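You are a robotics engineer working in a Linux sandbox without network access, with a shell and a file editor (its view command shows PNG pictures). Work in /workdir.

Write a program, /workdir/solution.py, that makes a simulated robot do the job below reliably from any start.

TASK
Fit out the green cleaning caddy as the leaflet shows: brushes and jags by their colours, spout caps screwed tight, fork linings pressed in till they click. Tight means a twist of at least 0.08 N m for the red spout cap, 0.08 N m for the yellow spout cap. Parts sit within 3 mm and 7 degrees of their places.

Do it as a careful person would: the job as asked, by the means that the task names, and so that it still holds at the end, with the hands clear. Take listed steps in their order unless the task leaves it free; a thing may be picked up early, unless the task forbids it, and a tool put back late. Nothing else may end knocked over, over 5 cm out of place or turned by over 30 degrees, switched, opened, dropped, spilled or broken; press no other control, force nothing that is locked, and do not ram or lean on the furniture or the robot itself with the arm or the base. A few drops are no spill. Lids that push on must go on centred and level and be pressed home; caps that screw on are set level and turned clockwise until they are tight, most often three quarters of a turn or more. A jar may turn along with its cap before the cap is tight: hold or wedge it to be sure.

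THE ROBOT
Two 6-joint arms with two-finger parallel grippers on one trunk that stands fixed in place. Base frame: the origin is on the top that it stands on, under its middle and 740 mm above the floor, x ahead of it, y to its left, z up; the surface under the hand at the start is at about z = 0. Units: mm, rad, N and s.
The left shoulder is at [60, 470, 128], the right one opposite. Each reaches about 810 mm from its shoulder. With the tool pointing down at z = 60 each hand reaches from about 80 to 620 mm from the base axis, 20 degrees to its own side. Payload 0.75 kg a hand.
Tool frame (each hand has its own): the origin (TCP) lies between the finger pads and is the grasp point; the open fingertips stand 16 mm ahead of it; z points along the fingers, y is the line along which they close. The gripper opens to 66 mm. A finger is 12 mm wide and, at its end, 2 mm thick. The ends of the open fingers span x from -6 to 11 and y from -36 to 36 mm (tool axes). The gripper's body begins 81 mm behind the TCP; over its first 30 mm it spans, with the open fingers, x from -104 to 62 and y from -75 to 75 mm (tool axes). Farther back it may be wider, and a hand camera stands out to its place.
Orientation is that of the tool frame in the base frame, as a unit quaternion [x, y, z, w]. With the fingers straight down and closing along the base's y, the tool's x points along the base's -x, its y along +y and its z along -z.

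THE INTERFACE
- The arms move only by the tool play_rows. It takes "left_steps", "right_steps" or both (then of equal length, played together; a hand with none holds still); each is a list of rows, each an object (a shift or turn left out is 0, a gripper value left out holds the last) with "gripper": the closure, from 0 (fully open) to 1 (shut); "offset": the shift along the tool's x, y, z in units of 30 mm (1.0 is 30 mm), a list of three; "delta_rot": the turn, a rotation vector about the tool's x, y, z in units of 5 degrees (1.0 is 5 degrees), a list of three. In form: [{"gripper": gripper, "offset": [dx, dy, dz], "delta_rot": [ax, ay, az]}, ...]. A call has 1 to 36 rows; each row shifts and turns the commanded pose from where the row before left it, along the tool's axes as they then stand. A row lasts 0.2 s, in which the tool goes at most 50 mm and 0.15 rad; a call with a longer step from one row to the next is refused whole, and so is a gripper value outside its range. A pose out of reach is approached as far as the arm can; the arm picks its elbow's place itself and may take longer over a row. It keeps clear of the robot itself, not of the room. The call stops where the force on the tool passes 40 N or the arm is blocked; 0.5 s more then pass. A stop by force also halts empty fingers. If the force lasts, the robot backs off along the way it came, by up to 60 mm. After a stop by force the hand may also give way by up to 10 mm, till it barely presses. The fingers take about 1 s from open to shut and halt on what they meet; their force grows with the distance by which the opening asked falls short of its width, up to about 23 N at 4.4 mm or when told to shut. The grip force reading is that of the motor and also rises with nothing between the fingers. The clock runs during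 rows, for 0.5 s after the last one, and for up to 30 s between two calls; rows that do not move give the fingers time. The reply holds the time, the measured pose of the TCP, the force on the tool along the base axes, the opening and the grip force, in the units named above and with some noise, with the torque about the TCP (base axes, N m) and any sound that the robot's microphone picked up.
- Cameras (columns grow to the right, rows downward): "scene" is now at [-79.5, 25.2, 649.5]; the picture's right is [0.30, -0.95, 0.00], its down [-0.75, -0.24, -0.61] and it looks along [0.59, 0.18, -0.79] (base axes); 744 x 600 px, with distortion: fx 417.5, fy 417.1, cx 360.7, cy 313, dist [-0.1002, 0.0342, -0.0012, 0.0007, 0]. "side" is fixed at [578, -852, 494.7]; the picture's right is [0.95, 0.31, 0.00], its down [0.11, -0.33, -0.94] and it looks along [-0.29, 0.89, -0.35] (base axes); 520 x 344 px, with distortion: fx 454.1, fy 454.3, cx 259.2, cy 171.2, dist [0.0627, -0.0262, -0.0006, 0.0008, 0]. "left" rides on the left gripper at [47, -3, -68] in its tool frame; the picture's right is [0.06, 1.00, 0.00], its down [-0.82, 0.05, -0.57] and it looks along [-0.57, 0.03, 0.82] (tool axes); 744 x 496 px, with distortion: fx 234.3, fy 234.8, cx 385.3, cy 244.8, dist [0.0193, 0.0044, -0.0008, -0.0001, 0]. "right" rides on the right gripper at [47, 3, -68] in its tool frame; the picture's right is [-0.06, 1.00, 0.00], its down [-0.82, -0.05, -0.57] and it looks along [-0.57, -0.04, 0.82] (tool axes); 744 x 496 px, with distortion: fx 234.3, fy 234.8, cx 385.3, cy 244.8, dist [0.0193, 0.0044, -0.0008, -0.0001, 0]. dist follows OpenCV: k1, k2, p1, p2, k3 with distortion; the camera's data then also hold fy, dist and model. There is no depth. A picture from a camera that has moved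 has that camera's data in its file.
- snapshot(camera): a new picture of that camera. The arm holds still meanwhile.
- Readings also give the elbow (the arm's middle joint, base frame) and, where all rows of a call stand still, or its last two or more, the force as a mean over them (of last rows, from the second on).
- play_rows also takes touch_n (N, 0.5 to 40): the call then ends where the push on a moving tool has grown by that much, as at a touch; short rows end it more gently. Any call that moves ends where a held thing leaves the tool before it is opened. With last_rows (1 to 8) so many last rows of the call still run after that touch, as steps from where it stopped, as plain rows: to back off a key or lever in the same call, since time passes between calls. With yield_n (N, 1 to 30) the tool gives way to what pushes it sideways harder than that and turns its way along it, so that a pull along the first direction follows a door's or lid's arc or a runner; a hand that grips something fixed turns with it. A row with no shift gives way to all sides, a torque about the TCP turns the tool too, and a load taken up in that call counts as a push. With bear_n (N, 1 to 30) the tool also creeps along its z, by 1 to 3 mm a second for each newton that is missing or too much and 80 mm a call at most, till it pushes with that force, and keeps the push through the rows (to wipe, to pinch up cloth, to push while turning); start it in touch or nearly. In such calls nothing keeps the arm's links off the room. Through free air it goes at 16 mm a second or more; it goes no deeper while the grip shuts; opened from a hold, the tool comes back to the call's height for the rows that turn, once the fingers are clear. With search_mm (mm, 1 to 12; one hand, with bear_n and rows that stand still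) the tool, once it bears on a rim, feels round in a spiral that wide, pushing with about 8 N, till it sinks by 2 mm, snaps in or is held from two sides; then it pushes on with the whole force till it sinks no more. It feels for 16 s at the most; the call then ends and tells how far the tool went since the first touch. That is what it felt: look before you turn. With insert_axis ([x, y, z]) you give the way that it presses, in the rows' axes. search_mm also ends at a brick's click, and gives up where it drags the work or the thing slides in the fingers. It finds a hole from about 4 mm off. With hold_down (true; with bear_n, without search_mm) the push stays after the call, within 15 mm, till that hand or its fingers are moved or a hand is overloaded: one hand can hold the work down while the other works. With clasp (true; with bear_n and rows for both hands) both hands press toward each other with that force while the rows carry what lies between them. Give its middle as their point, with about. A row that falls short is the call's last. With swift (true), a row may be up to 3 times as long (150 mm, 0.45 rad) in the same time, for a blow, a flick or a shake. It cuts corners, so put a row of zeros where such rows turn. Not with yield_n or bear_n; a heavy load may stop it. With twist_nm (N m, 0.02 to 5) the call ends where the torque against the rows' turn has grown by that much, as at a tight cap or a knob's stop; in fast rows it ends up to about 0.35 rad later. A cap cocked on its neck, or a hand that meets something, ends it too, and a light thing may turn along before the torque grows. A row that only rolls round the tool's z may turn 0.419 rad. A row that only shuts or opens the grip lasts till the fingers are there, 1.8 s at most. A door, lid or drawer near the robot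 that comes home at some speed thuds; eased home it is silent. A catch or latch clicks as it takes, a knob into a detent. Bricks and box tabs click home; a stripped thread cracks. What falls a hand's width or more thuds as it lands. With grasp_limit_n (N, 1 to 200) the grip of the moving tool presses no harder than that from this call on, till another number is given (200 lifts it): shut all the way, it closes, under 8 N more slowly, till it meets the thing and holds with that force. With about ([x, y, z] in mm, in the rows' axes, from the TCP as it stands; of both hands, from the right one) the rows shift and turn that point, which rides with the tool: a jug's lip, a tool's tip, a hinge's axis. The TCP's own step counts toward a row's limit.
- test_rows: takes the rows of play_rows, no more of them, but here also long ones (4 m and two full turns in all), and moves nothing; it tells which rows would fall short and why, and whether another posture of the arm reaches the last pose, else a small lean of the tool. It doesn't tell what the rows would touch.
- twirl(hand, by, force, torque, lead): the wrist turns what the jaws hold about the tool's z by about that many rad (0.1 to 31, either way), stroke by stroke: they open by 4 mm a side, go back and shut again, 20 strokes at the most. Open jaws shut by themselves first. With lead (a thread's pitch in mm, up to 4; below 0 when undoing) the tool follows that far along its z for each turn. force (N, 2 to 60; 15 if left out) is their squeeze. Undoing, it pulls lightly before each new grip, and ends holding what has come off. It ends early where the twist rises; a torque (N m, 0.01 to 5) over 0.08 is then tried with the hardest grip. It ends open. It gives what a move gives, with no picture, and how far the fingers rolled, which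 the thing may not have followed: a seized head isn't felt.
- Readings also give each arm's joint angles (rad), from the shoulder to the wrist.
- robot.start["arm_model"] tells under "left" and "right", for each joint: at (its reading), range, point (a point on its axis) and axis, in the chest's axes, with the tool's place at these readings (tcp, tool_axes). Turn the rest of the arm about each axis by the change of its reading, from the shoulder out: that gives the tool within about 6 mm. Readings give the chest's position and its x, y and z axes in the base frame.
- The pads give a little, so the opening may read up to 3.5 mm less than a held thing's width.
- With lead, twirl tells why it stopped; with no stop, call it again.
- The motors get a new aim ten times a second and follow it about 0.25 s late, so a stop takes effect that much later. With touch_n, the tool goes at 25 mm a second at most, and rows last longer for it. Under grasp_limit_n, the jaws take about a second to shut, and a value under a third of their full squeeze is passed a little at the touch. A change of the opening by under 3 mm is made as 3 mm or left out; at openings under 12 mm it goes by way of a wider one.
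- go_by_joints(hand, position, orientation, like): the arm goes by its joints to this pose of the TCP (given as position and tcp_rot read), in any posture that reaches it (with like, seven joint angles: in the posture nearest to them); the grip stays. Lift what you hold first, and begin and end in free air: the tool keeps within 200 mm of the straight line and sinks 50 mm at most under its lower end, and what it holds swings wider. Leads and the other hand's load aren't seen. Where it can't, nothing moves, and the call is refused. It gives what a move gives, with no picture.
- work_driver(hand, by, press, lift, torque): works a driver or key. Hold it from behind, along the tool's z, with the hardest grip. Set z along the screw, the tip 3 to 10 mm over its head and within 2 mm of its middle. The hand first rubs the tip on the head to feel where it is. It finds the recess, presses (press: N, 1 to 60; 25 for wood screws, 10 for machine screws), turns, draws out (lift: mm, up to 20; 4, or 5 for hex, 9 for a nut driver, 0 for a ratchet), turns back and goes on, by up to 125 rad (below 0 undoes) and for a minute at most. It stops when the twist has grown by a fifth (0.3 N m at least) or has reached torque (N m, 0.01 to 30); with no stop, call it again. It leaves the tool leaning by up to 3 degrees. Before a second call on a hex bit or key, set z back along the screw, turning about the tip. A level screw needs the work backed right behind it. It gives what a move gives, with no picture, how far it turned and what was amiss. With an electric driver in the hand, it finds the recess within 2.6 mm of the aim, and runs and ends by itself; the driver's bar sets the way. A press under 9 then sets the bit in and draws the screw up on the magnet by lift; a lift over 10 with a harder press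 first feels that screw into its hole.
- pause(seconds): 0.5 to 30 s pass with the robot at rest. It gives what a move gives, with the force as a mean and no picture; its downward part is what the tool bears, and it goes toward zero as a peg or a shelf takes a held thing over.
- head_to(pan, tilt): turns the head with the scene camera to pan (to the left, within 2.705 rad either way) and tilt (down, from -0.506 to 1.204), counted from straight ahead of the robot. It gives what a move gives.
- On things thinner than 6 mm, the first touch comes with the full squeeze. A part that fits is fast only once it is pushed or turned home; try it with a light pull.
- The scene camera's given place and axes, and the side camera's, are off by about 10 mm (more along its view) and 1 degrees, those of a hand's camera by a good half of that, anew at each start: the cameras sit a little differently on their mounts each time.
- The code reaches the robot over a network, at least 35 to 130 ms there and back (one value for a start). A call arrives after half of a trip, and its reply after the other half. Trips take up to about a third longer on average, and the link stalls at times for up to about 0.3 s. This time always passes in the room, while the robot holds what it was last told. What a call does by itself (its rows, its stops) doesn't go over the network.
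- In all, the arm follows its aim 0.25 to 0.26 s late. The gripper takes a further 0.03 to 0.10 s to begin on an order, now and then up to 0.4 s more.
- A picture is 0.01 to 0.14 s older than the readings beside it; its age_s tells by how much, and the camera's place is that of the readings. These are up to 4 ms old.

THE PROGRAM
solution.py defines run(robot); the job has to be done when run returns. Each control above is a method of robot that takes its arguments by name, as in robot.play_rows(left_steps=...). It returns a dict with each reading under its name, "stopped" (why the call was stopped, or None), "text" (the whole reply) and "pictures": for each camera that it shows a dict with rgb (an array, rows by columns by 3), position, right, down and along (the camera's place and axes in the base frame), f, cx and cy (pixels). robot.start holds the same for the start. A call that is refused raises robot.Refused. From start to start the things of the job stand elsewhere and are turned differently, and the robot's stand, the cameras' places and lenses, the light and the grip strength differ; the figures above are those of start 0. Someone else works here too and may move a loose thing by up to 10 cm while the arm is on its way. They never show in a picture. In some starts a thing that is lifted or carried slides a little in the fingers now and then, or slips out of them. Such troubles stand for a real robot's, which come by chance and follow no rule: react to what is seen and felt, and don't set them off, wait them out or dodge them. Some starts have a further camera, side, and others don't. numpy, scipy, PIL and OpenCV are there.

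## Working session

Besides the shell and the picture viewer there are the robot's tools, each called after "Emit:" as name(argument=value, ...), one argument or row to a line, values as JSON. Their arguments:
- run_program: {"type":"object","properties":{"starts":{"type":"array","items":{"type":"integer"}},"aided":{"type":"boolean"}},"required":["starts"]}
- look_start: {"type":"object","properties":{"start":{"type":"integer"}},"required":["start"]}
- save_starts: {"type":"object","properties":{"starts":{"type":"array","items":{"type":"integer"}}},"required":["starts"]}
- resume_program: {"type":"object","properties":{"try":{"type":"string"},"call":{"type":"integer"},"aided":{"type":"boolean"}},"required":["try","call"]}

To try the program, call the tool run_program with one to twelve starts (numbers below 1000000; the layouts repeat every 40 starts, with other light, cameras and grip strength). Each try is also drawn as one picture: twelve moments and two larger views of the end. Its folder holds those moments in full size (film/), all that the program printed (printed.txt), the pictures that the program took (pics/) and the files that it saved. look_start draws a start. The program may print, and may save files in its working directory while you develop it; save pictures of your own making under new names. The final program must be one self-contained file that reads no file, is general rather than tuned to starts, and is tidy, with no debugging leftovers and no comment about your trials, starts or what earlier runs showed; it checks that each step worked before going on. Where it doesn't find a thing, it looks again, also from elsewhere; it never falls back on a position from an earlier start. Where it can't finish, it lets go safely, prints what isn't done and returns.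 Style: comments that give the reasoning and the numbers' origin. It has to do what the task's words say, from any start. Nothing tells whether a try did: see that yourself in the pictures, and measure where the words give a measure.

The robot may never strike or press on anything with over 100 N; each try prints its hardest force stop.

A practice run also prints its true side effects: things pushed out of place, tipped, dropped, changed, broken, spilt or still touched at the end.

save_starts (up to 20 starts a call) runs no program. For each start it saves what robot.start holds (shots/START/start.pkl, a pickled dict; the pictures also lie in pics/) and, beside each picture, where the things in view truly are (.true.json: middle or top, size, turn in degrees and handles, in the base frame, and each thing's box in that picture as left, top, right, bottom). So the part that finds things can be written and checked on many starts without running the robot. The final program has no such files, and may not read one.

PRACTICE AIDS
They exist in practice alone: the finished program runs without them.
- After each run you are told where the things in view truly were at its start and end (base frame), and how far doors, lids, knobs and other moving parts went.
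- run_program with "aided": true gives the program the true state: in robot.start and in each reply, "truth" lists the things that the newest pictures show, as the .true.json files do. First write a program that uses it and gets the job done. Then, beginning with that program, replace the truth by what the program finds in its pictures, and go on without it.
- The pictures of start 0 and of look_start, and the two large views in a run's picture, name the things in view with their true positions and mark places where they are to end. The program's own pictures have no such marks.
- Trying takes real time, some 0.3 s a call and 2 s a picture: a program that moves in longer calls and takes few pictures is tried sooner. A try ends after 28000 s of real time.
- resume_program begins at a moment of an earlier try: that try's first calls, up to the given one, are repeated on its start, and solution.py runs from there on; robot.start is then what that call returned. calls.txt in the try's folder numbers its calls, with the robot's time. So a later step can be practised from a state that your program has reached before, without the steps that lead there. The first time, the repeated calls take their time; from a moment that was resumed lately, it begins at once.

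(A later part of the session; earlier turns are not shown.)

```bash
cd /workdir; cat dev/hooks.py; cat src/90_job.py
```

```text
"""Logging hooks for the DEV lines."""
import time as _time, json as _json, glob as _glob, os as _os, re as _re
ROBOT=[None]; TRUE0=[]; SURVEY=[None]
def note(*a):
    if ROBOT[0] is not None: ROBOT[0].note('%5.0f'%_time.process_time(),*a)
def pose_text(T): return '(%.1f,%.1f,%.1f t%.1f a%d y%.1f)'%(*T[:3,3],np.degrees(np.arccos(min(1,abs(T[2,2])))),np.degrees(np.arctan2(T[1,2],T[0,2])),np.degrees(np.arctan2(-T[0,1],T[1,1])))
_NAMES={'three colour tip block':'tip block','patch tin':'patch tin','brass rod guide':'brass guide','wooden rod handle':'rod handle','caddy fork':'fork','orange fork lining':'fork lining','square solvent bottle':'solvent bottle','square oil bottle':'oil bottle','red spout cap':'red cap','yellow spout cap':'yellow cap'}
for _c in('red','yellow','blue'): _NAMES[_c+' bore brush']=_c+' brush';_NAMES[_c+' patch jag']=_c+' jag'
def load_truth(s):
    TRUE0[:]=[t for f in _glob.glob(f'/workdir/shots/{s%40}/pics/*.true.json') for t in _json.load(open(f))['things']]
def truth_caddy():
    return shift(310,190+min(t['centre'][1] for t in TRUE0 if t['name']=='caddy fork')-425,0)
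_init=Survey.__init__
def _spy(self,*a):
    _init(self,*a);SURVEY[0]=self
Survey.__init__=_spy
def to_true(T): return truth_caddy()@inv(SURVEY[0].caddy)@T
def show(part,m):
    if m.pose is None: return 'none'
    T=to_true(m.pose);c=apply(T,part.kind.solid.centre);T[:3,3]=c;s=pose_text(T)+' lean'*int(m.lean>.1)+' DOWN'*int(m.pose[2,2]<-.7)
    L=[t for t in list(getattr(ROBOT[0],'truth',None) or [])+TRUE0 if _NAMES.get(t['name'])==part.kind.name]
    if L:
        t=min(L,key=lambda t:np.linalg.norm(c-t['centre']));d=c-t['centre']
        s+=(' err %.1f,%.1f,%.1f t%d'%(*d,t['tilt'])) if np.linalg.norm(d)<30 else ' FAR'
    return s
def grip_text(arm,grip):
    pad=shift(*arm.pinch.pad);v=unstep(inv(pad)@grip@inv(arm.taken)@pad)
    return '[%.1f %.1f %.1f | %.1f %.1f %.1f]'%(*v[:3],*np.degrees(v[3:]))
def vtext(v): return '[%.1f %.1f %.1f | %.1f %.1f %.1f]'%(*v[:3],*np.degrees(v[3:]))
def chosen_places(places):
    try: only=_json.load(open('/workdir/dev/only.json')).get(str(START[0]))
    except Exception: only=None
    return [p for p in places if not only or any(o in p.name for o in only)]
START=[0]
import pickle as _pickle
_look=Bench.look
LIVE=[False]
def _state(job):
    w=job.world
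    return dict(k=job.robot.n,parts=[(p.kind.name,p.pose,p.place and p.place.name) for p in w.parts],caddy=w.caddy,truth=job.robot.truth,x=w.survey.x,first=w.survey.first_guess,
      arms={h:dict(q=a.q,mount=a.mount,width=a.width,held=w.parts.index(a.held) if a.held else None,grip=a.grip,taken=a.taken,pinch=a.pinch and tuple(a.pinch),trim=a.trim) for h,a in job.arms.items()})
def _spylook(self,arm,about=()):
    v=_look(self,arm,about)
    if LIVE[0] and self.world.surveyed:
        d=_state(self);d.update(hand=arm.hand,f=v.f,centre=v.centre,camera=v.camera,q=v.q,tool=arm.tool,width=arm.width,mount=arm.mount,trim=arm.trim,held=arm.held and arm.held.kind.name,grip=arm.grip,about=[p.kind.name for p in about if p])
        _pickle.dump(d,open('views.pkl','ab'))
    return v
Bench.look=_spylook
def shortfall(job,arm,place):
    held=arm.tool@arm.grip
    return difference(held,place.kind.spun_like(job.goal(place),held))
def _test(name):
    try: return name in _json.load(open('/workdir/dev/tests.json')).get(str(START[0]),[])
    except Exception: return False
_screw=Job.screw_tight;_count=collections.Counter()
def _once(name,n=1):
    _count[name]+=_test(name);return _test(name) and _count[name]==n
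def _screwspy(self,arm,part,place):
    global THREAD
    keep=THREAD
    if _once('undo'): THREAD=30.
    try: return _screw(self,arm,part,place)
    finally: THREAD=keep
Job.screw_tight=_screwspy
_inspect=Job.inspect
def _inspectspy(self,part,place,view):
    ok=_inspect(self,part,place,view)
    if place.fix=='screw':
        if _once('blind1') or _once('blind2',2): return False
        if _once('lift',2) or _once('lift0'):
            arm=self.arms['left'];note('TEST lifts the bottle');arm.open_to(CAP_OPENING);T=self.turning_pose(arm,place)
            self.go(arm,backed_off(T));arm.line(T,6);arm.open_to(0);arm.line(raised(T,75),8)
            arm.line(shift(30,-130,75)@T,15);arm.line(shift(30,-130,-4)@T,8);arm.open_to(CAP_OPENING);arm.withdraw(arm.tool)
            if _test('topple'): arm.open_to(0);arm.line(shift(30,-170,50)@T,15);arm.line(shift(30,-170,-5)@T,10);arm.line(shift(-30,-125,-5)@T,10) if 0 else arm.line(shift(30,-125,-5)@T,6);arm.line(raised(arm.tool,60));arm.open_to(CAP_OPENING)
            raise Setback('test')
    return ok
Job.inspect=_inspectspy
_insert=Job.insert
def _insertspy(self,arm,place,pose):
    if _once('drop '+place.kind.name):
        note('TEST drops');T=self.world.bench@shift(-20,290,70)@turn(np.array([.0,.5,0]))@rot_z(START[0])
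        P=min((T@t for t in place.kind.turns),key=lambda P:posture_cost(arm,(P@inv(arm.grip))[None])[0])
        self.go(arm,P@inv(arm.grip));arm.open_to(50);arm.open_to(0);self.check_hold(arm)
    return _insert(self,arm,place,pose)
Job.insert=_insertspy
# ======================================================================================
# The job
# ======================================================================================

class Job(Bench):
    HOVER = 9.0  # how far over its place's rim a part waits while the camera checks it
    PUSH = 4.0  # N; the force reading is good to about 1.5 N
    SHOVE = 11.0  # N sideways; the caddy slides from about 15
    TOUCH = 12.0  # N; the joints' friction alone would set off a lighter stop

    @property
    def fitted(self):
        """The part in each finished place, by the place's name."""
        return {part.place.name: part for part in self.world.parts if part.place}

    def goal(self, place):
        return (self.fitted[place.host].pose if place.host else self.world.caddy) @ place.pose

    def reach(self, arm, target):
        """Moves in gently, and once more after a stop; tells if the tool has got there."""
        for _ in range(2):
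            if not arm.approach(target, self.TOUCH)["stopped"]:
                break
        return apart(arm.tool, target)[0] < 4

    # ---- taking a part and putting it down

    def take(self, plan):
        """Stands off the part until a picture from there leaves the plan as it is, then grips and lifts it."""
        part, pick, seen = plan.part, None, False
        for _ in range(6):
            pick = plan.pick(pick)
            if pick is None:
                return None
            arm = pick.arm
            note("pick", part.kind.name, arm.hand, "%.1f" % pick.cost, pose_text(pick.tool), pick.grasp.pinch.point, pick.opening, "skew%d" % round(pick.skew / DEG))  # DEV
            off, turned = apart(arm.tool, backed_off(pick.tool))
            if seen and off < 10 and turned < 12 * DEG and abs(arm.width - pick.opening) < 4:
                break
            seen = self.stand_off(part, pick)
        part.shunned.append(pick.tool)
        try:
            self.close_in(part, pick)
            self.grip(arm, part, pick)
        except Setback:
            if not arm.held:
                arm.withdraw(arm.tool)
            raise
        return arm

    def stand_off(self, part, pick):
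        arm = pick.arm
        if arm.width > pick.opening + 2:
            arm.open_to(pick.opening)
        self.go(arm, backed_off(pick.tool))
        if arm.width < pick.opening - 2:
            arm.open_to(pick.opening)
        if not self.world.confirm(part, self.look(arm, [part])):
            part.shunned.append(pick.tool)
            raise Setback(f"the {part.kind.name} is no longer where it was")
        return True

    def close_in(self, part, pick):
        """Brings the open fingers round the part, and centres them on it by one more picture."""
        arm, on_part, expected = pick.arm, inv(part.pose) @ pick.tool, part.pose
        arm.line(backed_off(pick.tool))
        arrived = self.reach(arm, pick.tool)
        note("  at part", vtext(unstep(inv(pick.tool) @ arm.tool)))  # DEV
        if not arrived:
            raise Setback(f"the fingers did not get round the {part.kind.name}")
        # If it shows from the stand-off each time, but never from here, the grip's width has to tell.
        if not self.world.confirm(part, self.look(arm, [part]), close=True) and len(part.shunned) < 2:
            raise Setback(f"the {part.kind.name} does not show between the fingers")
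        target = part.kind.spun_like(part.pose, expected) @ on_part
        note("  shifted", vtext(unstep(inv(pick.tool) @ target)))  # DEV
        if apart(target, pick.tool)[0] > 6:
            raise Setback(f"the {part.kind.name} has moved")
        arm.settle(nudged(pick.tool, np.r_[target[:3, 3] - pick.tool[:3, 3], 0, 0, 0]), 0.9, tries=2)

    def grip(self, arm, part, pick):
        pinch, pose = pick.grasp.pinch, part.kind.spun_like(part.pose, pick.tool @ inv(pick.grasp.tool))
        arm.open_to(0)
        part.views, part.last_seen = [], part.middle
        note("  shut %.1f of %.1f" % (arm.width, pinch.width), vtext(unstep(inv(pose) @ arm.tool @ inv(pick.grasp.tool))))  # DEV
        if not -5 < arm.width - pinch.width < 2.5 + 25 * pick.skew:
            arm.open_to(pick.opening)
            raise Setback(f"the fingers did not close on the {part.kind.name} as they should")
        # The pads draw the part to the middle between them and square it with their faces.
        grip = inv(arm.tool) @ pose
        point, line = apply(grip, pinch.point), grip[:3, :3] @ pinch.axis
        square = swing(line, EY * np.sign(line[1]))
        arm.held, arm.strained, part.pose = part, False, None
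        arm.pinch = pinch._replace(cost=NOT_TO_FIT) if pick.skew else pinch
        arm.grip = arm.taken = shift(*point * (1, 0, 1)) @ turn(square) @ shift(*-point) @ grip
        arm.line(raised(arm.tool, pick.lift), 8, learn=0)
        self.check_hold(arm)
        part.shunned = []

    def let_go(self, arm):
        """Opens the fingers with the arm relaxed, so that it doesn't spring, and backs off."""
        part, here = arm.held, arm.tool
        arm.anchor()
        arm.open_to(arm.pinch.width + Plan.RELEASE)
        part.pose, part.lean, part.views, arm.held = here @ arm.grip, LOOSE, [], None
        note("  released", vtext(unstep(inv(here) @ arm.tool)))  # DEV
        arm.withdraw(here)

    def put_down(self, arm, pose):
        part = arm.held
        self.go(arm, raised(pose, 20) @ inv(arm.grip))
        self.look(arm)
        self.reach(arm, raised(part.kind.spun_like(pose, arm.tool @ arm.grip), -1) @ inv(arm.grip))
        self.check_hold(arm)
        self.let_go(arm)
        self.world.confirm(part, self.look(arm, [part]))

    def make_room(self, plan):
        """Moves aside a neighbour that keeps the fingers from the part."""
        aside = plan.hindrance()
        if aside is None:
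            plan.part.lose()  # it may have been misjudged
            raise Setback(f"the {plan.kind.name} can't be gripped where it lies")
        note("hindrance", aside.kind.name)  # DEV
        arm = self.take(aside)
        if arm is None:
            raise Setback(f"the {aside.kind.name} can't be moved away from the {plan.kind.name}")
        self.put_down(arm, aside.destination(arm)[0])

    # ---- fitting a part

    def sight_place(self, arm, place):
        """The tool's pose with the held part in its place, from a fresh picture of both."""
        view = self.look(arm)
        if place.host:
            self.world.refit_seated(self.fitted[place.host], view)
        return place.kind.spun_like(self.goal(place), arm.tool @ arm.grip) @ inv(arm.grip)

    def feel_in(self, arm, place, target):
        """Lowers the held part with a light push. Wherever it is held up, it wipes round in a growing spiral.

        The holes have no chamfer and 0.4 to 0.6 mm of play, while pictures and joints err by a
        millimetre or two. A harder push would swing the part in the fingers. Tells if it got down.
        """
        # Friction holds the part back by some 3.5 mm of the spiral's radius. One held far from its foot swings instead.
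        foot, widest = arm.grip[:3, 3], 3.1 if place.kind.slender else 5.1 if arm.pinch.point[2] > 35 else 9.0

        def offset():
            return apply(arm.tool, foot) - apply(target, foot)

        centre, level, radius, angle, rim = np.zeros(3), offset()[2], 0.0, 0.0, None
        for _ in range(60):
            if radius >= (1.1 if offset()[2] < min(4, place.depth - 4.5) else widest):
                break
            before, bearing = offset()[2], arm.force[2] > self.PUSH / 2
            if before < (place.kind.drop or -5):
                return True
            level = max(level - np.clip((0.45 if radius else 0.9) * (self.PUSH - arm.force[2]), -2, 3.5), before - 8)
            middle = centre + level * EZ + bearing * (level - before) * (arm.yielding(foot) - EZ)
            turns = np.linspace(angle, angle + np.pi, max(5, round(radius)))[1:] if radius else [angle] * 2
            arm.wipe([shift(*middle + radius * rot_z(each)[:3, 0]) @ target for each in turns])
            self.check_hold(arm)
            note("    feel r%.1f level %.1f" % (radius, level), offset(), arm.force)  # DEV
            angle = turns[-1]
            if before - offset()[2] > (1.3 if arm.force[2] < self.PUSH else 3):
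                # Sunk after a wipe, the hand is where the hole holds it, unless the part swings.
                found = centre + (0.5 if place.kind.slender else 1) * (offset() * (1, 1, 0) - centre) * (radius > 0)
                centre, radius = found * min(1, min(0.8 * widest, 5) / max(np.linalg.norm(found), 0.1)), 0.0
            elif np.hypot(*arm.force[:2]) > self.SHOVE:
                break
            else:
                rim, radius = offset()[2] if rim is None else rim, max(radius + max(0.4, widest / 13), 1.0)
        return offset()[2] < min(place.kind.glide, place.depth - 3.5) or rim is not None and rim - offset()[2] > place.depth - 3

    def insert(self, arm, place, pose):
        self.go(arm, raised(pose, place.depth + self.HOVER) @ inv(arm.grip))
        arm.sounds = ""
        for aside in (0, 0, 1.5, -1.5):  # a picture errs most along the line of sight, which is across the closing line
            target = self.sight_place(arm, place)
            target = shift(*aside * unit(np.cross(EZ, target[:3, 1]))) @ target
            arm.line(raised(target, place.depth + 4), 4)
            arm.settle(raised(target, place.depth + 4), 0.8, arm.grip[:3, 3], 2)
            down = self.feel_in(arm, place, target)
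            note("  down", down, vtext(shortfall(self, arm, place)), arm.force)  # DEV
            if self.click_home(arm, down) if place.fix == "click" else down:
                return
            arm.strained = True
            arm.line(raised(target, place.depth + self.HOVER), 5, learn=0)
            self.check_hold(arm)
        raise Setback(f"the {place.name} does not go in")

    def click_home(self, arm, down):
        """Once the part is down, presses ever harder, up to what a push fit may take. Tells if it has clicked."""
        for force in (18, 25, 30):
            if down and "snap" not in arm.sounds:
                arm.press(force)
                note("  click", force, arm.force, arm.sounds)  # DEV
        return "snap" in arm.sounds

    def inspect(self, part, place, view):
        """Whether the picture has the part in its place. The hand has felt how deep it went; a picture errs by some mm."""
        goal = place.kind.spun_like(self.goal(place), part.pose)
        matches = [self.world.rate(part, [view], goal, lean, reaches, 250, 4) for lean, reaches in ((LEVEL, (4, 3)), (LOOSE, (8, 6, 4, 3)))]
        for match in matches:
            off = difference(match.pose, goal)
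            note("  inspect %.2f" % match.score, vtext(off), show(part, match))  # DEV
            if match.score > max(FOUND - 0.05, best_of(matches).score - 0.12) and np.linalg.norm(off[:3]) < 6 and np.linalg.norm(off[3:5]) < 6 * DEG:
                part.pose = goal
                return True
        return False

    # ---- screwing a cap tight

    def over_cap(self, place):
        """The tool's poses, all round, for turning a cap that sits on its neck."""
        return np.array([shift(*self.goal(place)[:3, 3] + 20 * EZ) @ rot_z(k * np.pi / 12) @ DOWN for k in range(24)])

    def turning_pose(self, arm, place):
        """The one of those that leaves the wrist the most room to roll."""
        tools = self.over_cap(place)
        return tools[np.abs(arm.inverse(tools)[:, 5]).argmin()]

    def twirl(self, arm, part, place, **how):
        """One go at a cap, freshly centred, since the hand drifts as it twirls: how far it rolled, and why it ended."""
        target = raised(self.turning_pose(arm, place), -np.clip(part.turned / 5, 0, 2))
        arm.line(target, 8)
        arm.settle(target, 0.8)
        reply = arm.call("twirl", hand=arm.hand, **how)
        arm.adrift = True
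        part.turned += reply["fingers rolled"]
        note("  twirl %.2f" % reply["fingers rolled"], reply["strokes"], vtext(difference(arm.tool, target)), reply["left_ft_torque"], arm.width, arm.sounds)  # DEV
        return reply["fingers rolled"], reply["stopped"] or ""

    def leave_cap(self, arm):
        arm.open_to(CAP_OPENING)
        arm.withdraw(arm.tool)

    def check_cap(self, arm, part, place, walked=False):
        """Makes sure from above that the cap is on its bottle. Pads that slip on a cap walk off it and
        can lever the bottle up in its pocket, where it sticks askew: then it is set straight again."""
        target, goal = self.turning_pose(arm, place), self.goal(place)
        part.pose, part.lean, part.views = goal, LOOSE, []
        view = self.look(arm, [part])
        if not walked and self.inspect(part, place, view):
            self.world.refit_seated(self.fitted[place.host], view)
            return
        aside = part.middle - apply(goal, part.kind.solid.centre) if self.world.confirm(part, view) else np.inf
        if np.linalg.norm(aside) > 20:
            if self.still_there(self.fitted[place.host], [view]):
                part.turned = None
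            raise Setback(f"the {place.name} is not on its bottle")
        note("  straighten", aside)  # DEV
        part.pose, askew = goal, shift(*aside[:2]) @ target
        arm.line(backed_off(askew))
        if self.reach(arm, askew):
            arm.open_to(0)
            arm.line(target, 3, learn=0)
            arm.press(8)
        self.leave_cap(arm)

    def screw_tight(self, arm, part, place):
        """Turns a cap that sits on its neck, from straight above; the square pocket holds the bottle.

        The cap is tight when it meets the full twist at the end of its thread or, a little short of
        that, in two goes running. One that jams early, or never gets tight, is undone: until then,
        lifting it would lift the bottle.
        """
        arm.open_to(CAP_OPENING)
        self.go(arm, backed_off(self.turning_pose(arm, place)))
        self.check_cap(arm, part, place)
        stops = 0
        for _ in range(9):
            roll, end = self.twirl(arm, part, place, by=5.0, force=15, torque=CAP_TWIST, lead=CAP_PITCH)
            slipped_at = re.search(r"about ([\d.]+) N m", end)
            firm = float(slipped_at.group(1)) > 1.25 * TIGHT if slipped_at else "twist" in end
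            stops = 1 + stops * (roll < 1.2) if firm else 0
            if end:
                walked = apart(arm.tool, self.turning_pose(arm, place))[0] > 7
                self.leave_cap(arm)
                self.check_cap(arm, part, place, walked)
            if part.turned > (np.inf, THREAD, 0.65 * THREAD)[stops]:
                return
            if stops == 2:
                break
        for _ in np.arange(min(part.turned, THREAD + 1.5) + 2, 0, -5):
            self.twirl(arm, part, place, by=-5.0, force=25, torque=1.0)
        self.leave_cap(arm)
        part.turned = None
        raise Setback(f"the {place.name} does not get tight")

    # ---- the order of the work

    def advance(self, part, place):
        """Takes the part one step on: to a free spot, into its place or, a cap, tight. Tells if it is done."""
        if part.turned is not None:
            self.screw_tight(self.arms["left"], part, place)
            return True
        if part.pose is None:
            self.find(part)
        plan = Plan(self.world, self.arms, part, place, self.goal(place))
        arm = self.take(plan)
        if arm is None:
            self.make_room(plan)
            return False
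        pose, there = plan.destination(arm)
        note("carry", there, pose_text(pose), pose_text(pose @ inv(arm.grip)))  # DEV
        if not there:
            self.put_down(arm, pose)
            return False
        self.insert(arm, place, pose)
        part.turned = 0.0 if place.fix == "screw" else None
        self.let_go(arm)
        view = self.look(arm, [part])
        if place.fix == "click":
            part.pose = place.kind.spun_like(self.goal(place), part.pose)
        elif not self.inspect(part, place, view):
            self.world.confirm(part, view)
            raise Setback(f"the {place.name} does not sit in its place")
        return place.fix != "screw"

    def empty_hands(self, place=None):
        """After a setback the hands put down what they hold, if they can so that it gets on toward this place."""
        for arm in self.arms.values():
            if arm.held:
                onward = (place, self.goal(place)) if place and arm.held.kind is place.kind else ()
                self.put_down(arm, Plan(self.world, self.arms, arm.held, *onward).destination(arm, False)[0])

    def workable(self, place):
        """Whether the place's host is in, and the hand has room to turn a cap."""
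        if place.host and place.host not in self.fitted:
            return False
        others = self.world.things([part for part in self.world.parts if not part.place or part.place.name == place.host])
        return place.fix != "screw" or gripper(FULL_OPENING).gaps(self.over_cap(place), others, 5).min() > 2

    def fill(self, place):
        """Works at one place until it is filled or its host has come out. False if it has had too many setbacks."""
        spare = [part for part in self.world.parts if part.kind is place.kind and not part.place]
        part = min(spare, key=lambda part: np.inf if part.pose is None else np.linalg.norm(part.middle - self.goal(place)[:3, 3]))
        for arm in self.arms.values():
            arm.barred = []
        setbacks, shaken = 0, False
        for _ in range(25):
            try:
                self.empty_hands(place)
                if shaken and place.host and not self.still_there(self.fitted[place.host], []):
                    self.strike_off(self.fitted[place.host])
                    return True
                shaken = False
                if self.advance(part, place):
                    part.place = place
                    return True
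            except (Setback, self.robot.Refused) as setback:
                note("SETBACK", setback)  # DEV
                setbacks, shaken = setbacks + 1, True
                if setbacks == 10:
                    print(f"Giving up on the {place.name}: {setback}.")
                    break
        return False

    def still_there(self, part, views):
        """Whether a fitted part shows in its place: in these pictures, or else in closer ones."""
        top, eyes = part.middle + 0.5 * part.kind.solid.radius * EZ, []
        for _ in range(4):
            chosen = self.world.best_views(part, top, views)
            match = self.world.rate(part, chosen, part.pose, LOOSE, sliver=4) if chosen else NO_MATCH
            note("  final", part.place.name, len(chosen), "%.2f" % match.score, show(part, match))  # DEV
            if match.score > FOUND - 0.1 and np.less(apart(part.kind.spun_like(match.pose, part.pose), part.pose), (15, 12 * DEG)).all():
                return True
            view = self.look_at(top, 120, eyes, [part]) if len(eyes) < 3 else None
            if view is None:
                break
            views, eyes = [view], eyes + [view.eye]
        return len(eyes) < 2

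    def strike_off(self, part):
        """Takes a part off the finished ones, along with all that it bears."""
        for other in self.world.parts:
            if (other.place and other.place.host == part.place.name) or (not other.place and other.turned is not None):
                other.lose()
        part.lose()

    def review_caddy(self):
        """Looks over the finished places, and strikes off any whose part is gone."""
        views = list(self.sweep(190, [], [(0, 130), (0, 0), (0, -130)]))
        for part in self.fitted.values():
            if part.place and not self.still_there(part, views):
                self.strike_off(part)

    def persist(self, action):
        """Has a few goes at something that a setback should not end."""
        for _ in range(4):
            with contextlib.suppress(Setback, self.robot.Refused):
                return action()

    def missing(self):
        return [place for place in chosen_places(self.world.places) if place.name not in self.fitted]

    def work_through(self):
        """Fills the missing places in the leaflet's order, going back a few times where a host comes out."""
        given_up = []
        for _ in range(len(self.missing()) + 8):
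            places = [place for place in self.missing() if place.name not in given_up and self.workable(place)]
            places and note("=====", places[0].name)  # DEV
            if places and not self.fill(places[0]):
                given_up.append(places[0].name)

    def run(self):
        try:
            self.survey()
        except Setback as setback:
            print(f"Nothing is done: {setback}.")
            return
        for _ in range(2):
            self.work_through()
            self.persist(self.empty_hands)
            self.persist(self.review_caddy)
            if not self.missing():
                break
        for arm in self.arms.values():
            self.persist(functools.partial(self.rest, arm))
        print("Not done: " + ", ".join(place.name for place in self.missing()) if self.missing() else "The caddy is fitted out.")


def run(robot):
    Job(robot).run()
```

```bash
cd /workdir; cat src/47_kinds.py src/70_planning.py
```

```text
# ======================================================================================
# The kinds of part: how they can lie, how they can be held, and where each one belongs
# ======================================================================================

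ROUND = 24  # a round part counts as having this many equal turns
UPRIGHT, ON_SIDE, UPSIDE_DOWN, FLAT = np.eye(4), rot_y(90 * DEG), rot_y(180 * DEG), rot_x(90 * DEG)

# The pads meet a part at `point`, closing along `axis`. `pad` is the spot of the pads that
# lies there, in the tool's frame; they carry best at their middle, 6 mm from their ends.
Pinch = collections.namedtuple("Pinch", "point axis width cost pad", defaults=(0.0, (3, 0, 10)))
NOT_TO_FIT = 6.0  # the cost of a pinch that will only do to get a part out of a corner


class Kind:
    """`rests` are the ways it may be found, and `parks` those in which it is safe to put it down.

    `key` is the colour that gives it away; it may stand `sunk` deep in one of the holders' `sockets`.
    The jaws come at it `spare` mm wider than it is. A `slender` part swings easily in the fingers,
    and a `soft` one is flattened by them. Let go within `glide` mm of its seat, it goes home by itself.
    """

    def __init__(self, name, solid, symmetry, key, parks, rests, pinches, sockets=(), sunk=0.0, slender=False, soft=False, glide=4.0):
        self.name, self.solid, self.key, self.sockets, self.sunk = name, solid, key, sockets, sunk
        self.slender, self.soft, self.glide = slender, soft, glide
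        self.spare = 14.0 if slender else 22.0
        self.drop = 4.0 if slender else 0.0  # how far over its seat it is let go, to keep the fingers off its host
        self.parks, self.rests, self.pinches = parks, parks + rests, pinches
        self.turns = np.array([rot_z(2 * np.pi * k / symmetry) for k in range(symmetry)])

    def yawed(self, rest):
        """The rest at every 15 degrees of yaw that makes a difference."""
        count = ROUND // len(self.turns) if abs(rest[2, 2]) > 0.99 else ROUND
        return [rot_z(2 * np.pi * k / ROUND) @ rest for k in range(count)]

    def laid(self, orientation, xy, level):
        """The pose with this orientation that has its middle over xy and rests on a level."""
        middle = apply(orientation, self.solid.centre)
        foot = apply(orientation, self.solid.corners)[:, 2].min()
        return shift(xy[0] - middle[0], xy[1] - middle[1], level - foot) @ orientation

    def squeezed(self, pinch, width):
        """Its shape between fingers that stand so far apart."""
        squash = np.diag(np.r_[1 - (1 - width / pinch.width) * np.abs(pinch.axis), 1])
        return self.solid.moved(shift(*pinch.point) @ squash @ inv(shift(*pinch.point))) if self.soft else self.solid

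    def spun_like(self, pose, other):
        """The pose turned about the part's own axis, as far as its symmetry allows, to be most like another."""
        M, pitch = pose[:3, :3].T @ other[:3, :3], 2 * np.pi / len(self.turns)
        angle = np.arctan2(M[1, 0] - M[0, 1], M[0, 0] + M[1, 1])
        return pose @ rot_z(angle if len(self.turns) == ROUND else round(angle / pitch) * pitch)

    def key_area(self):
        """The key colour's area in a picture: on average a body shows a quarter of its surface."""
        keyed = self.solid.skin[2] == COLOURS.index(self.key)
        return keyed.sum() / 600 * sum(piece.hull.area for piece in self.solid.pieces) / 4

    def key_heights(self):
        """How high over its support the key colour may show; heights close together count as one."""
        points, _, colours = self.solid.skin
        keyed = points[colours == COLOURS.index(self.key)]
        heights = sorted(np.percentile(apply(self.laid(rest, (0, 0), 0), keyed)[:, 2], 65) for rest in self.rests)
        return heights[:1] + heights[-1:] if heights[-1] - heights[0] > 20 else [np.mean(heights)]

    def grasps(self):
        """Pinches from every 15 degrees round the closing line that leave the hand clear of the part."""
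        grasps = []
        for pinch in self.pinches:
            across = turn(swing(EY, pinch.axis)) @ DOWN
            flips = (0, np.pi) if len(self.turns) == 1 or pinch.axis[2] else (0,)  # else a turn of the part does it
            tools = np.array([shift(*pinch.point) @ across @ rot_y(lean) @ rot_z(flip) @ inv(shift(*pinch.pad))
                              for lean in np.arange(24) * 15 * DEG for flip in flips])
            clear = gripper(pinch.width + 4).gaps(tools, [(self.solid, np.eye(4))], 5) > 0.7
            grasps += [Grasp(tool, pinch) for tool in tools[clear]]
        return grasps


Grasp = collections.namedtuple("Grasp", "tool pinch")  # the tool's pose in the part's frame


def bottle_kind(name, colour, key, half, shoulder, top, label_half, bands):
    pinches = [Pinch((0, 0, shoulder * 0.5), EY, 2 * half), Pinch((0, 0, shoulder * 0.75), EY, 2 * half, 0.2),
               Pinch((0, 0, 12), EY, 2 * half, 2.0), Pinch((0, 0, shoulder - 8), EY, 2 * half, 1.5),
               Pinch((0, 0, 7), EY, 2 * half, NOT_TO_FIT)]
    pinches += [Pinch((0, 0, top - 6), rot_z(angle * DEG)[:3, 1], 19.4, 3.0) for angle in (0, 30, 60)]
    return Kind(name, bottle_shape(colour, half, shoulder, top, label_half, bands), 4, key, [UPRIGHT, ON_SIDE], [], pinches)


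def cap_kind(colour):
    pinches = [Pinch((0, 0, 10), EY, 26.7), Pinch((0, 0, 28), EY, 6.7, NOT_TO_FIT, (3, 0, 13)),
               Pinch((10.5, 0, 8.7), EZ, 17.4, NOT_TO_FIT, (3, 0, 14))]
    return Kind(colour + " cap", cap_shape(colour), ROUND, colour, [UPRIGHT, ON_SIDE], [rot_y(117 * DEG)], pinches)


def rod_kind(colour, name, head, solid):
    # Only pads that cover most of the collar keep a rod from swinging when its foot is pushed.
    pinches = [Pinch((0, 0, 20), EY, 9.0, 0.0, (3, 0, 12)), Pinch((0, 0, 20), EY, 9.0, 1.5, (3, 0, 14)),
               Pinch((0, 0, 45), EY, 2 * head, NOT_TO_FIT, (3, 0, 13))]
    return Kind(f"{colour} {name}", solid, ROUND, colour, [rot_y(88 * DEG)], [], pinches, RACK_SOCKETS, 14, slender=True, glide=8)


BLOCK = Kind("tip block", block_shape(), 1, "yellow", [UPRIGHT, FLAT, inv(FLAT)], [ON_SIDE, inv(ON_SIDE), UPSIDE_DOWN],
             [Pinch((0, 0, 32), EX, 56), Pinch((0, 0, 20), EX, 56, 0.3), Pinch((0, 0, 20), EZ, 40, 0.3),
              Pinch((0, 26, 32), EX, 56, 4.0), Pinch((0, -26, 32), EX, 56, 4.0)])
GUIDE = Kind("brass guide", guide_shape(), ROUND, "brass", [UPRIGHT, rot_y(102 * DEG)], [rot_y(87 * DEG)],
             [Pinch((0, 0, 11), EY, 19.6), Pinch((0, 0, 14), EY, 19.6, 2.0, (3, 0, 14))], glide=14.5)
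TIN = Kind("patch tin", tin_shape(), ROUND, "blue", [UPRIGHT, ON_SIDE], [UPSIDE_DOWN],
           [Pinch((0, 0, 24), EY, 50.2), Pinch((0, 0, 15), EY, 50, 0.2)])
JAGS = {colour: rod_kind(colour, "jag", head, rod_shape(colour, 2, 36.4, head, 53, 57, "brass"))
        for colour, head in (("red", 2.5), ("yellow", 3.2), ("blue", 4.4))}
BRUSHES = {colour: rod_kind(colour, "brush", head, rod_shape(colour, 0.9, 32, head, 73.5, 75, "copper"))
           for colour, head in (("red", 2.7), ("yellow", 3.5), ("blue", 4.3))}
SOLVENT = bottle_kind("solvent bottle", "brown", "brown", 22, 72.3, 86, 17, (("pale", 32.3, 51.4), ("red", 51.4, 57.5)))
OIL = bottle_kind("oil bottle", "pale", "yellow", 17, 66.3, 80, 13, (("yellow", 46.4, 51.1),))
RED_CAP, YELLOW_CAP = cap_kind("red"), cap_kind("yellow")
HANDLE = Kind("rod handle", handle_shape(), ROUND, "walnut", [ON_SIDE], [],
              [Pinch((0, 0, 69), EY, 24), Pinch((0, 0, 85), EY, 24, 0.6)], [HANDLE_SOCKET], 22)
FORK = Kind("fork", fork_shape(), 2, "black", [FLAT, UPRIGHT], [],
            [Pinch((0, 0, z), EY, 16, (z - 62) / 40) for z in (62, 76, 83, 90)] +
            [Pinch((34, 0, 118), EX, 16, 3.0), Pinch((0, 0, 70), EX, 58, NOT_TO_FIT)],
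            FORK_SOCKETS, 23)
LINING = Kind("fork lining", lining_shape(), 2, "orange", [UPRIGHT, FLAT], [ON_SIDE, UPSIDE_DOWN],
              [Pinch((0, 0, 14), EY, 25), Pinch((0, 0, 21), EX, 50.2), Pinch((0, 0, 32), EX, 50.2, 0.6)] +
              [Pinch((x, 8, 21.6), EZ, 43.2, NOT_TO_FIT) for x in (21, -21)], soft=True)

# A place is a pose in its host's frame. The host is the caddy (None) or the part in an earlier
# place, and `depth` is how far the part travels in it.
Place = collections.namedtuple("Place", "name kind host pose depth fix", defaults=(None,))


def leaflet():
    """The places in the leaflet's order."""
    yield Place("tip block", BLOCK, None, shift(-32, 75, DECK - 20), 20)
    yield Place("brass guide", GUIDE, None, shift(42, 45, DECK), PIN_TOP - DECK)
    yield Place("patch tin", TIN, None, shift(-36, -28, DECK - 14), 14)
    for row, kinds in ((-15, JAGS), (15, BRUSHES)):
        for y, colour in ((35, "red"), (0, "yellow"), (-35, "blue")):
            yield Place(kinds[colour].name, kinds[colour], "tip block", shift(row, y, 26.2), 13.8)
    yield Place("solvent bottle", SOLVENT, None, shift(38, -40, DECK - 24), 24)
    yield Place("oil bottle", OIL, None, shift(-30, -102, DECK - 24), 24)
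    yield Place("red cap", RED_CAP, "solvent bottle", shift(0, 0, 78.8), 7.2, "screw")
    yield Place("yellow cap", YELLOW_CAP, "oil bottle", shift(0, 0, 72.8), 7.2, "screw")
    yield Place("rod handle", HANDLE, None, shift(42, 105, DECK - 22), 22)
    for name, y in (("left fork", 162), ("right fork", -162)):
        yield Place(name, FORK, None, shift(0, y, END_TOP - 42), 42)
    for side in ("left", "right"):
        yield Place(side + " lining", LINING, side + " fork", shift(0, 0, 100), 31.4, "click")


CAP_PITCH, THREAD = 3.0, 12.4  # mm a turn, and rad from the thread's start to its end: just short of two turns
CAP_OPENING = 49.0  # 11 mm to spare on each side of a cap
TIGHT = 0.08  # N m, as the task asks
CAP_TWIST = 0.15  # well over that, since the twist is reckoned from the motors, but short of where the pads slip
# ======================================================================================
# Planning: where to look from, how to get there, and which grasps take a part to its place
# ======================================================================================

def raised(pose, height):
    return shift(0, 0, height) @ pose


def backed_off(tool):
    return tool @ shift(0, 0, -STANDOFF)


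def posture_cost(arm, tools):
    """Zero for easy postures; it rises toward full stretch, a tight fold and a straight wrist."""
    q = arm.inverse(tools)
    with np.errstate(invalid="ignore"):
        usable = in_range(arm.hand, q, 0.07) & (q[..., 2] > 0.42) & (q[..., 2] < 2.85) & (np.abs(q[..., 3]) < 2.2) & (q[..., 4] > 0.3)
    cost = 3 * np.maximum(0, np.abs(q[..., 2] - 1.65) - 0.75) + 3 * np.maximum(0, 0.6 - q[..., 4])
    return np.where(usable, cost, np.inf)


def arm_gaps(world, arm, q, leeway=0.0):
    """How far the elbow and the forearm, as balls of 45 mm radius, keep from the room, and the arm from what the robot refuses.

    The berth round the arm's foot is known only roughly, so it may be given some leeway: test_rows has the last word.
    """
    elbow, wrist, tools = chain(arm.hand, q)
    bulge = elbow + 65 * unit(elbow - wrist)  # the upper arm stands out behind the elbow
    balls = apply(arm.base, np.linspace(bulge, wrist, 5).reshape(-1, 3))
    gaps = np.min([solid.distance(apply(inv(pose), balls)) for solid, pose in world.room()], axis=0)
    berth = 2 + leeway + gripper(FULL_OPENING).gaps(tools, [(BERTH, shift(*SHOULDER[arm.hand][:2]))], 30)
    barred = [300 * np.abs(q - refused).max(1) - 20 - 5 * len(arm.barred) for refused in arm.barred]
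    return np.min([gaps.reshape(5, -1).min(0) - 45, berth] + barred, axis=0)


def within_reach(hand, tool):
    """The pose, drawn in toward the shoulder if the arm would have to stretch out for it."""
    wrist = tool[:3, 3] - HAND * tool[:3, 2] - SHOULDER[hand]
    out = np.hypot(*wrist[:2])
    most = np.sqrt(max(580 ** 2 - wrist[2] ** 2, 1))
    return shift(*(wrist[:2] * min(0, most / out - 1))) @ tool


def route(world, arm, target, body, without=()):
    """Joint angles to pass through so that the body gets to the target well clear of everything.

    The stops to choose from are ways out of each end (up, back, as the arm came) and then random ones.
    The shortest route through them is tested, its first blocked leg struck out, and so on. Near
    its ends, a route may be as tight as those ends are. If it can, it also passes above all that
    may have been moved since it was last seen.
    """
    obstacles, wanted = world.hazards(without), 14.0 if world.surveyed else 25.0
    ends = np.array([arm.joints, arm.inverse(target)])
    if np.isnan(ends).any():
        raise Setback("a pose is out of reach")
    end_tools = arm.forward(ends)
    end_gaps = np.minimum(body.gaps(end_tools, obstacles, wanted), arm_gaps(world, arm, ends))
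    end_needs = np.minimum(0.7 * end_gaps, end_gaps - 1)
    levers = np.array([450, 450, 400, 300, 300, 120])  # mm that the hand moves per rad of each joint

    def lowest(tools):
        return (tools[:, 2, :3] @ body.corners.T).min(1) + tools[:, 2, 3]

    def clear(q, slack):
        tools = arm.forward(q)
        from_ends = (np.abs(tools[:, None, :3] - end_tools[:, :3]) @ (100, 100, 100, 1)).sum(2)
        need = np.minimum(wanted - slack, (end_needs + (0.08 - 0.006 * slack) * from_ends).min(1))
        climbed = lowest(end_tools) - 8 + 0.7 * np.maximum(0, np.linalg.norm(tools[:, None, :2, 3] - end_tools[:, :2, 3], axis=2) - 20)
        high = (slack > 0) | (lowest(tools) > np.minimum(110, climbed.min(1)))
        return high & (np.minimum(body.gaps(tools, obstacles, wanted), arm_gaps(world, arm, q)) >= need)

    def usable(q):
        q = q[in_range(arm.hand, q, 0.05) & (q[:, 2] > 0.35) & (q[:, 4] > 0.25)]
        return q[clear(q, 0.1)] if len(q) else q

    ways_out = [within_reach(arm.hand, shift(0, 0, up) @ tool @ shift(0, 0, -back)) for tool in end_tools
                for up, back in ((35, 0), (0, 50), (80, 0), (30, 110), (140, 0), (210, 30))]
    ways_out = arm.inverse(np.array(ways_out))
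    ways_out[:, 4] = np.minimum(ways_out[:, 4], JOINT_RANGE[arm.hand][4, 1] - 0.1)
    stops, random = np.vstack([ends, usable(np.vstack([ways_out, *arm.trail[:-1]]))]), np.random.default_rng(0)
    for slack in (0, 0.1, 0.1, 3, 6, 9):
        lengths = np.abs((stops[:, None] - stops) * levers).max(2)
        weights, passed = lengths + 30, set()
        for _ in range(25 + len(stops)):
            before = dijkstra(weights, indices=1, return_predecessors=True)[1]
            if before[0] < 0:
                break
            path = [0]
            while path[-1] != 1:
                path.append(before[path[-1]])
            for a, b in sorted(set(zip(path, path[1:])) - passed, key=min):
                if not clear(np.linspace(stops[a], stops[b], int(lengths[a, b] / 14) + 2), slack).all():
                    weights[a, b] = weights[b, a] = np.inf
                    break
                passed.add((a, b))
            else:
                return list(stops[path])
        mixed = np.take_along_axis(stops, random.integers(len(stops), size=(40, 6)), 0)
        stops = np.vstack([stops, usable(mixed + random.normal(size=(40, 6)) * 70 / levers)[:14]])
    arm.barred.append(ends[1])
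    raise Setback("there is no clear way")


def viewpoints(world, arm, target, distance, without=()):
    """Clear poses that have the target that far ahead of the open fingers, with their costs and eyes."""
    leans = [np.zeros(3)] + [rot_z(k * np.pi / 4)[:3, 0] * lean * DEG for k in range(8) for lean in (22, 45)]
    tools = np.array([shift(*target) @ turn(lean) @ rot_z(k * np.pi / 4) @ DOWN @ shift(0.2 * distance, 0, -distance)
                      for lean in leans for k in range(8)])
    costs = posture_cost(arm, tools) + 1.5 * (1 + tools[:, 2, 2])
    tools, costs = tools[np.isfinite(costs)], costs[np.isfinite(costs)]
    if not len(tools):
        return []
    q, eyes = arm.inverse(tools), (tools @ arm.mount)[:, :3, 3]
    costs += 0.25 * np.abs(q - arm.joints).max(1)
    clear = np.minimum(gripper(FULL_OPENING).gaps(tools, world.hazards(), 30), arm_gaps(world, arm, q)) > 26
    probes = np.add(target, np.vstack([np.eye(3), -np.eye(3)[:2]]) * 8)
    others = world.things(without) + world.room()
    return [(cost + 4 * (1 - in_sight(eye, probes, others, 0).mean()), tool, eye)
            for cost, tool, eye in zip(costs[clear], tools[clear], eyes[clear])]


Pick = collections.namedtuple("Pick", "cost arm grasp tool opening skew lift")

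# Ways to take a part, the best first. Where it is tight the jaws have less to `spare`, under the
# leaflet they `lift` less, in a corner they come at the part `skew` degrees out of square and
# turn it as they shut, and by the arm's own foot they need `leeway`.
Way = collections.namedtuple("Way", "cost spare lift skew leeway", defaults=(None, 18, 0, 0))
WAYS = [Way(0), Way(0.8, 9), Way(4, 9, lift=8), Way(5, 22, skew=10), Way(6, 9, leeway=8), Way(7, 22, skew=18),
        Way(8, 22, skew=10, leeway=8), Way(10, 30, skew=28), Way(11, 9, leeway=18), Way(12, 22, skew=10, leeway=18)]


class Plan:
    """The cheapest chain of grasps from wherever a part lies to its place.

    The left arm does the fitting, since only it can stand upright over all of the caddy. A part
    beyond its reach, or lying so that no one grasp suits both ends, is first put down on a free
    spot. With no place given, any free spot will do.
    """

    EXTRA_MOVE = 3.5
    RELEASE = 10.0  # how much wider than the part the fingers open to let go

    def __init__(self, world, arms, part, place=None, goal=None):
        self.world, self.arms, self.part, self.kind, self.place, self.goal = world, arms, part, part.kind, place, goal
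        self.to_goal = self.fitting_costs(self.kind.grasps)[0]
        self.reserved = []  # space that the part is not to be put down in

    def holds(self, poses, grasps, tilt):
        """Tool poses, from above and with the closing line near level, and their pose, grasp and turn."""
        turned, held = poses[:, None] @ self.kind.turns, np.array([grasp.tool for grasp in grasps])
        up = np.einsum("ptj,gjk->pgtk", turned[..., 2, :3], held[:, :3, :3])  # the vertical in the tool's axes
        p, g, t = np.nonzero((up[..., 2] < -0.45) & (np.abs(up[..., 1]) < tilt))
        return turned[p, t] @ held[g], p, g, t

    def tool_costs(self, arm, tools, openings, rise, without=(), leeway=0.0):
        """The cost of each pose with the way to it along the fingers and the way up from it."""
        back, up = backed_off(tools), raised(tools, rise)
        costs = posture_cost(arm, np.array([tools, back, up])).max(0) + 1.2 * (1 + tools[:, 2, 2]) + 3 * tools[:, 2, 1] ** 2
        gaps = np.where(np.isfinite(costs), 12.0, 0.0)
        if gaps.any():
            postures = arm.inverse(np.array([tools, back])[:, gaps > 0])
            gaps[gaps > 0] = np.min([arm_gaps(self.world, arm, q, leeway) for q in postures], axis=0).clip(max=12)
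        things = self.world.things([self.part, *without]) + self.world.room()
        # The fingers may come closer to the ground than to other things: a touch does no harm.
        checks = (tools, self.world.ground(), 3.5), (tools, things, 1), ((tools + back) / 2, things, 0), (back, things, 0), (up, things, 0)
        for opening in np.unique(openings):
            for poses, obstacles, bonus in checks:
                alive = (gaps > 2.5) & (openings == opening)
                gaps[alive] = np.minimum(gaps[alive], gripper(opening).gaps(poses[alive], obstacles, 12) + bonus)
        return np.where(gaps > 2.5, costs + ((12 - gaps) / 6) ** 2, np.inf)

    def costs(self, hand, poses, grasps, rise, tilt):
        """What it costs to put the part at each pose by each grasp, and its best symmetric turn there."""
        tools, p, g, t = self.holds(poses, grasps, tilt)
        openings = np.array([min(FULL_OPENING, grasp.pinch.width + self.RELEASE) for grasp in grasps])
        costs = np.full((len(poses), len(grasps), len(self.kind.turns)), np.inf)
        costs[p, g, t] = self.tool_costs(self.arms[hand], tools, openings[g], rise)
        return costs.min(2), costs.argmin(2)

    def fitting_costs(self, grasps, slack=0.0):
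        if self.place is None:
            return np.full(len(grasps), np.inf), None
        goal = raised(self.goal, self.kind.drop + slack)
        (costs,), (turns,) = self.costs("left", goal[None], grasps, self.place.depth + 12, 0.4)
        for k, grasp in enumerate(grasps):
            blind = max(0, grasp.tool[2, 0])  # the foot leans away from the camera, behind the part
            blind += self.kind.solid.distance((grasp.tool @ self.arms["left"].mount)[:3, 3]) < 30  # the part covers the lens
            costs[k] += grasp.pinch.cost + angle_between(grasp.tool[:3, 2], -EZ) + 2 * blind
            if grasp.pinch.cost == NOT_TO_FIT:
                costs[k] = np.inf
        return costs, turns

    def neighbours(self):
        return self.world.things([self.part]) + self.world.room() + self.reserved

    def spots(self):
        """A few free, level spots, the roomier the better: some that suit both arms, and some for each alone."""
        xy = np.mgrid[110:490:15, -300:660:15].reshape(2, -1).T.astype(float)
        radius = self.kind.solid.radius
        rim = ring(0.7 * radius + 10, 0, sides=8)[:, :2]
        levels = self.world.level((xy[:, None] + np.r_[rim, rim * 0.5]).reshape(-1, 2)).reshape(len(xy), -1)
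        level = levels.max(1)
        free = np.min([solid.distance(apply(inv(pose), np.c_[xy, level.clip(0) + 15])) for solid, pose in self.neighbours()], axis=0)
        good = (levels.min(1) > level - 0.5) & (level > -1) & (level < MAT + 1) & (free > 0.7 * radius + 10)
        xy, level, room = xy[good], level[good], np.minimum(free[good] - radius + 40, 130)
        fan = np.array([turn(rot_z(k * np.pi / 4)[:3, 0] * lean * DEG) @ DOWN for k in range(8) for lean in (15, 40, 60)])
        tools = np.array([shift(*spot, 35) for spot in xy]).reshape(-1, 1, 4, 4) @ fan
        left, right = (np.exp(-posture_cost(self.arms[hand], tools)).mean(1) for hand in HANDS)
        spots = []
        for ease in [left * right] * 4 + [left] * 3 + [right]:
            if (ease * room).any():
                best = (ease * room).argmax()
                spots.append((xy[best], level[best]))
                room = room * np.clip((np.linalg.norm(xy - xy[best], axis=1) - 45) / 60, 0, 1)
        return spots

    def free(self, poses):
        """Those of these poses of the part that keep a finger's breadth from its neighbours, and off the mat's edge."""
        poses = np.reshape(poses, (-1, 4, 4))
        solid = self.kind.solid
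        return poses[(solid.gaps(poses, self.neighbours(), 11) > 10) & (solid.gaps(raised(poses, 5), self.world.ground(), 5) > 4)]

    def parking(self):
        """Poses to put the part down in, the cost from each on, and the cost from each grasp on."""
        poses = self.free([self.kind.laid(orientation, *spot) for spot in self.spots()
                           for park in self.kind.parks for orientation in self.kind.yawed(park)])
        pinches = np.array([grasp.pinch.cost for grasp in self.kind.grasps])
        costs = {hand: self.costs(hand, poses, self.kind.grasps, 20, 0.2)[0] + pinches / 2 for hand in HANDS}
        onward = {"left": self.to_goal, "right": np.full(len(pinches), np.inf)}
        values = self.EXTRA_MOVE * (poses[:, 2, 2] < 0.9)
        for _ in range(4 if self.place else 1):  # a part upside down and out of reach takes that many moves
            if self.place:
                values = self.EXTRA_MOVE + np.min([(costs[hand] + onward[hand]).min(1) for hand in HANDS], axis=0)
            onward = {hand: np.minimum(onward[hand], (costs[hand] + values[:, None]).min(0, initial=np.inf)) for hand in HANDS}
        return poses, values, onward

    def picks(self, way, without):
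        """All picks of the part that are made in this way, each with its grasp's number."""
        grasps, skew, spare = self.kind.grasps, way.skew * DEG, way.spare or self.kind.spare
        tools, _, g, _ = self.holds(self.part.pose[None], grasps, 0.75)
        skews = np.array([turn(skew * rot_y(k * np.pi / 4)[:3, 0]) for k in range(8 if skew else 1)])
        pads = np.array([shift(*grasp.pinch.pad) for grasp in grasps])[g, None]
        tools, g = (tools[:, None] @ pads @ skews @ np.linalg.inv(pads)).reshape(-1, 4, 4), np.repeat(g, len(skews))
        openings = np.array([min(FULL_OPENING, grasp.pinch.width + spare) for grasp in grasps])[g]
        itself, lift = [(self.kind.solid, self.part.pose)], way.lift + self.world.sunk(self.part)
        for arm in self.arms.values():
            costs = self.tool_costs(arm, tools, openings, lift, without, way.leeway)
            for k in np.flatnonzero(np.isfinite(costs)):
                if not skew or gripper(openings[k]).gaps(np.array([tools[k], tools[k] @ shift(0, 0, -15)]), itself, 3).min() > 2:
                    cost = costs[k] + grasps[g[k]].pinch.cost / 2 + 0.08 * abs(arm.inverse(tools[k])[5])
                    cost += 2.0 * sum(tools[k, :3, :3].ravel() @ tried[:3, :3].ravel() > 2.8 for tried in self.part.shunned)
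                    yield g[k], Pick(cost, arm, grasps[g[k]], tools[k], openings[k], skew, lift)

    def pick(self, keep=None, without=()):
        """The best way to take the part from where it is now, or None; `keep` is the way under way."""
        best, best_cost = None, np.inf
        for way in WAYS:
            if best_cost < way.cost + self.to_goal.min():
                break
            for k, pick in sorted(self.picks(way, without), key=lambda pair: pair[1].cost + self.to_goal[pair[0]]):
                cost = pick.cost + way.cost - 1.0 * (keep is not None and pick.tool[:3, :3].ravel() @ keep.tool[:3, :3].ravel() > 2.95)
                onward = self.to_goal[k] if pick.arm.hand == "left" else np.inf
                if self.place is None or min(cost + onward, best_cost) > cost + self.EXTRA_MOVE + self.to_goal.min():
                    onward = self.parking[2][pick.arm.hand][k]
                if cost + onward < best_cost:
                    best, best_cost = pick, cost + onward
        return best and best._replace(cost=best_cost)

    def hindrance(self):
        """A plan to move aside the loose neighbour that is most in the hand's way, if that helps."""
        loose = [part for part in self.world.parts if part.loose and part is not self.part and self.world.sunk(part) < MAT + 1]
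        pick = self.pick(without=loose)
        if pick is None or not loose:
            return None
        hand, tools = gripper(pick.opening), np.array([pick.tool, backed_off(pick.tool), raised(pick.tool, pick.lift)])
        aside = Plan(self.world, self.arms, min(loose, key=lambda part: hand.gaps(tools, [(part.kind.solid, part.pose)], 50).min()))
        aside.reserved = [(hand, raised(tool, -20)) for tool in tools[:2]]
        return aside

    def destination(self, arm, may_fit=True):
        """Where to take the part, held as it is: (pose, whether that is its place).

        Where it sits deeper in the fingers than planned, it is let go a little short of the ground.
        """
        grasp = Grasp(inv(arm.grip), arm.pinch)
        fitting, turns = np.inf, None
        for slack in (0, 3) if arm.hand == "left" and may_fit else ():
            if not np.isfinite(fitting):
                (fitting,), turns = self.fitting_costs([grasp], slack)
        for slack in () if fitting <= self.EXTRA_MOVE + self.to_goal.min() < np.inf else (0, 3, 10):
            poses, values, _ = self.parking
            costs, parked_turns = self.costs(arm.hand, raised(poses, slack), [grasp], 20, 0.35 + 0.04 * slack)
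            totals = costs[:, 0] + np.minimum(values, 100)
            if totals.min(initial=np.inf) < fitting:
                k = totals.argmin()
                return poses[k] @ self.kind.turns[parked_turns[k, 0]], False
        if np.isfinite(fitting):
            return self.goal @ self.kind.turns[turns[0]], True
        return self.last_resort(arm), False

    def last_resort(self, arm):
        """A pose on a free spot for a part that can't be put down so that it stays: the lowest, to topple least."""
        poses = self.free([self.kind.laid(rot_z(k * np.pi / 4) @ DOWN @ rot_y(lean * DEG) @ arm.grip, xy, level + 2)
                           for xy, level in self.spots() for k in range(8) for lean in range(-60, 61, 20)])
        openings = np.full(len(poses), min(FULL_OPENING, arm.pinch.width + self.RELEASE))
        costs = self.tool_costs(arm, poses @ inv(arm.grip), openings, 20) + (poses @ np.r_[self.kind.solid.centre, 1])[:, 2] / 5
        if not np.isfinite(costs).any():
            raise Setback(f"there is nowhere to put the {self.kind.name}")
        return poses[costs.argmin()]
```

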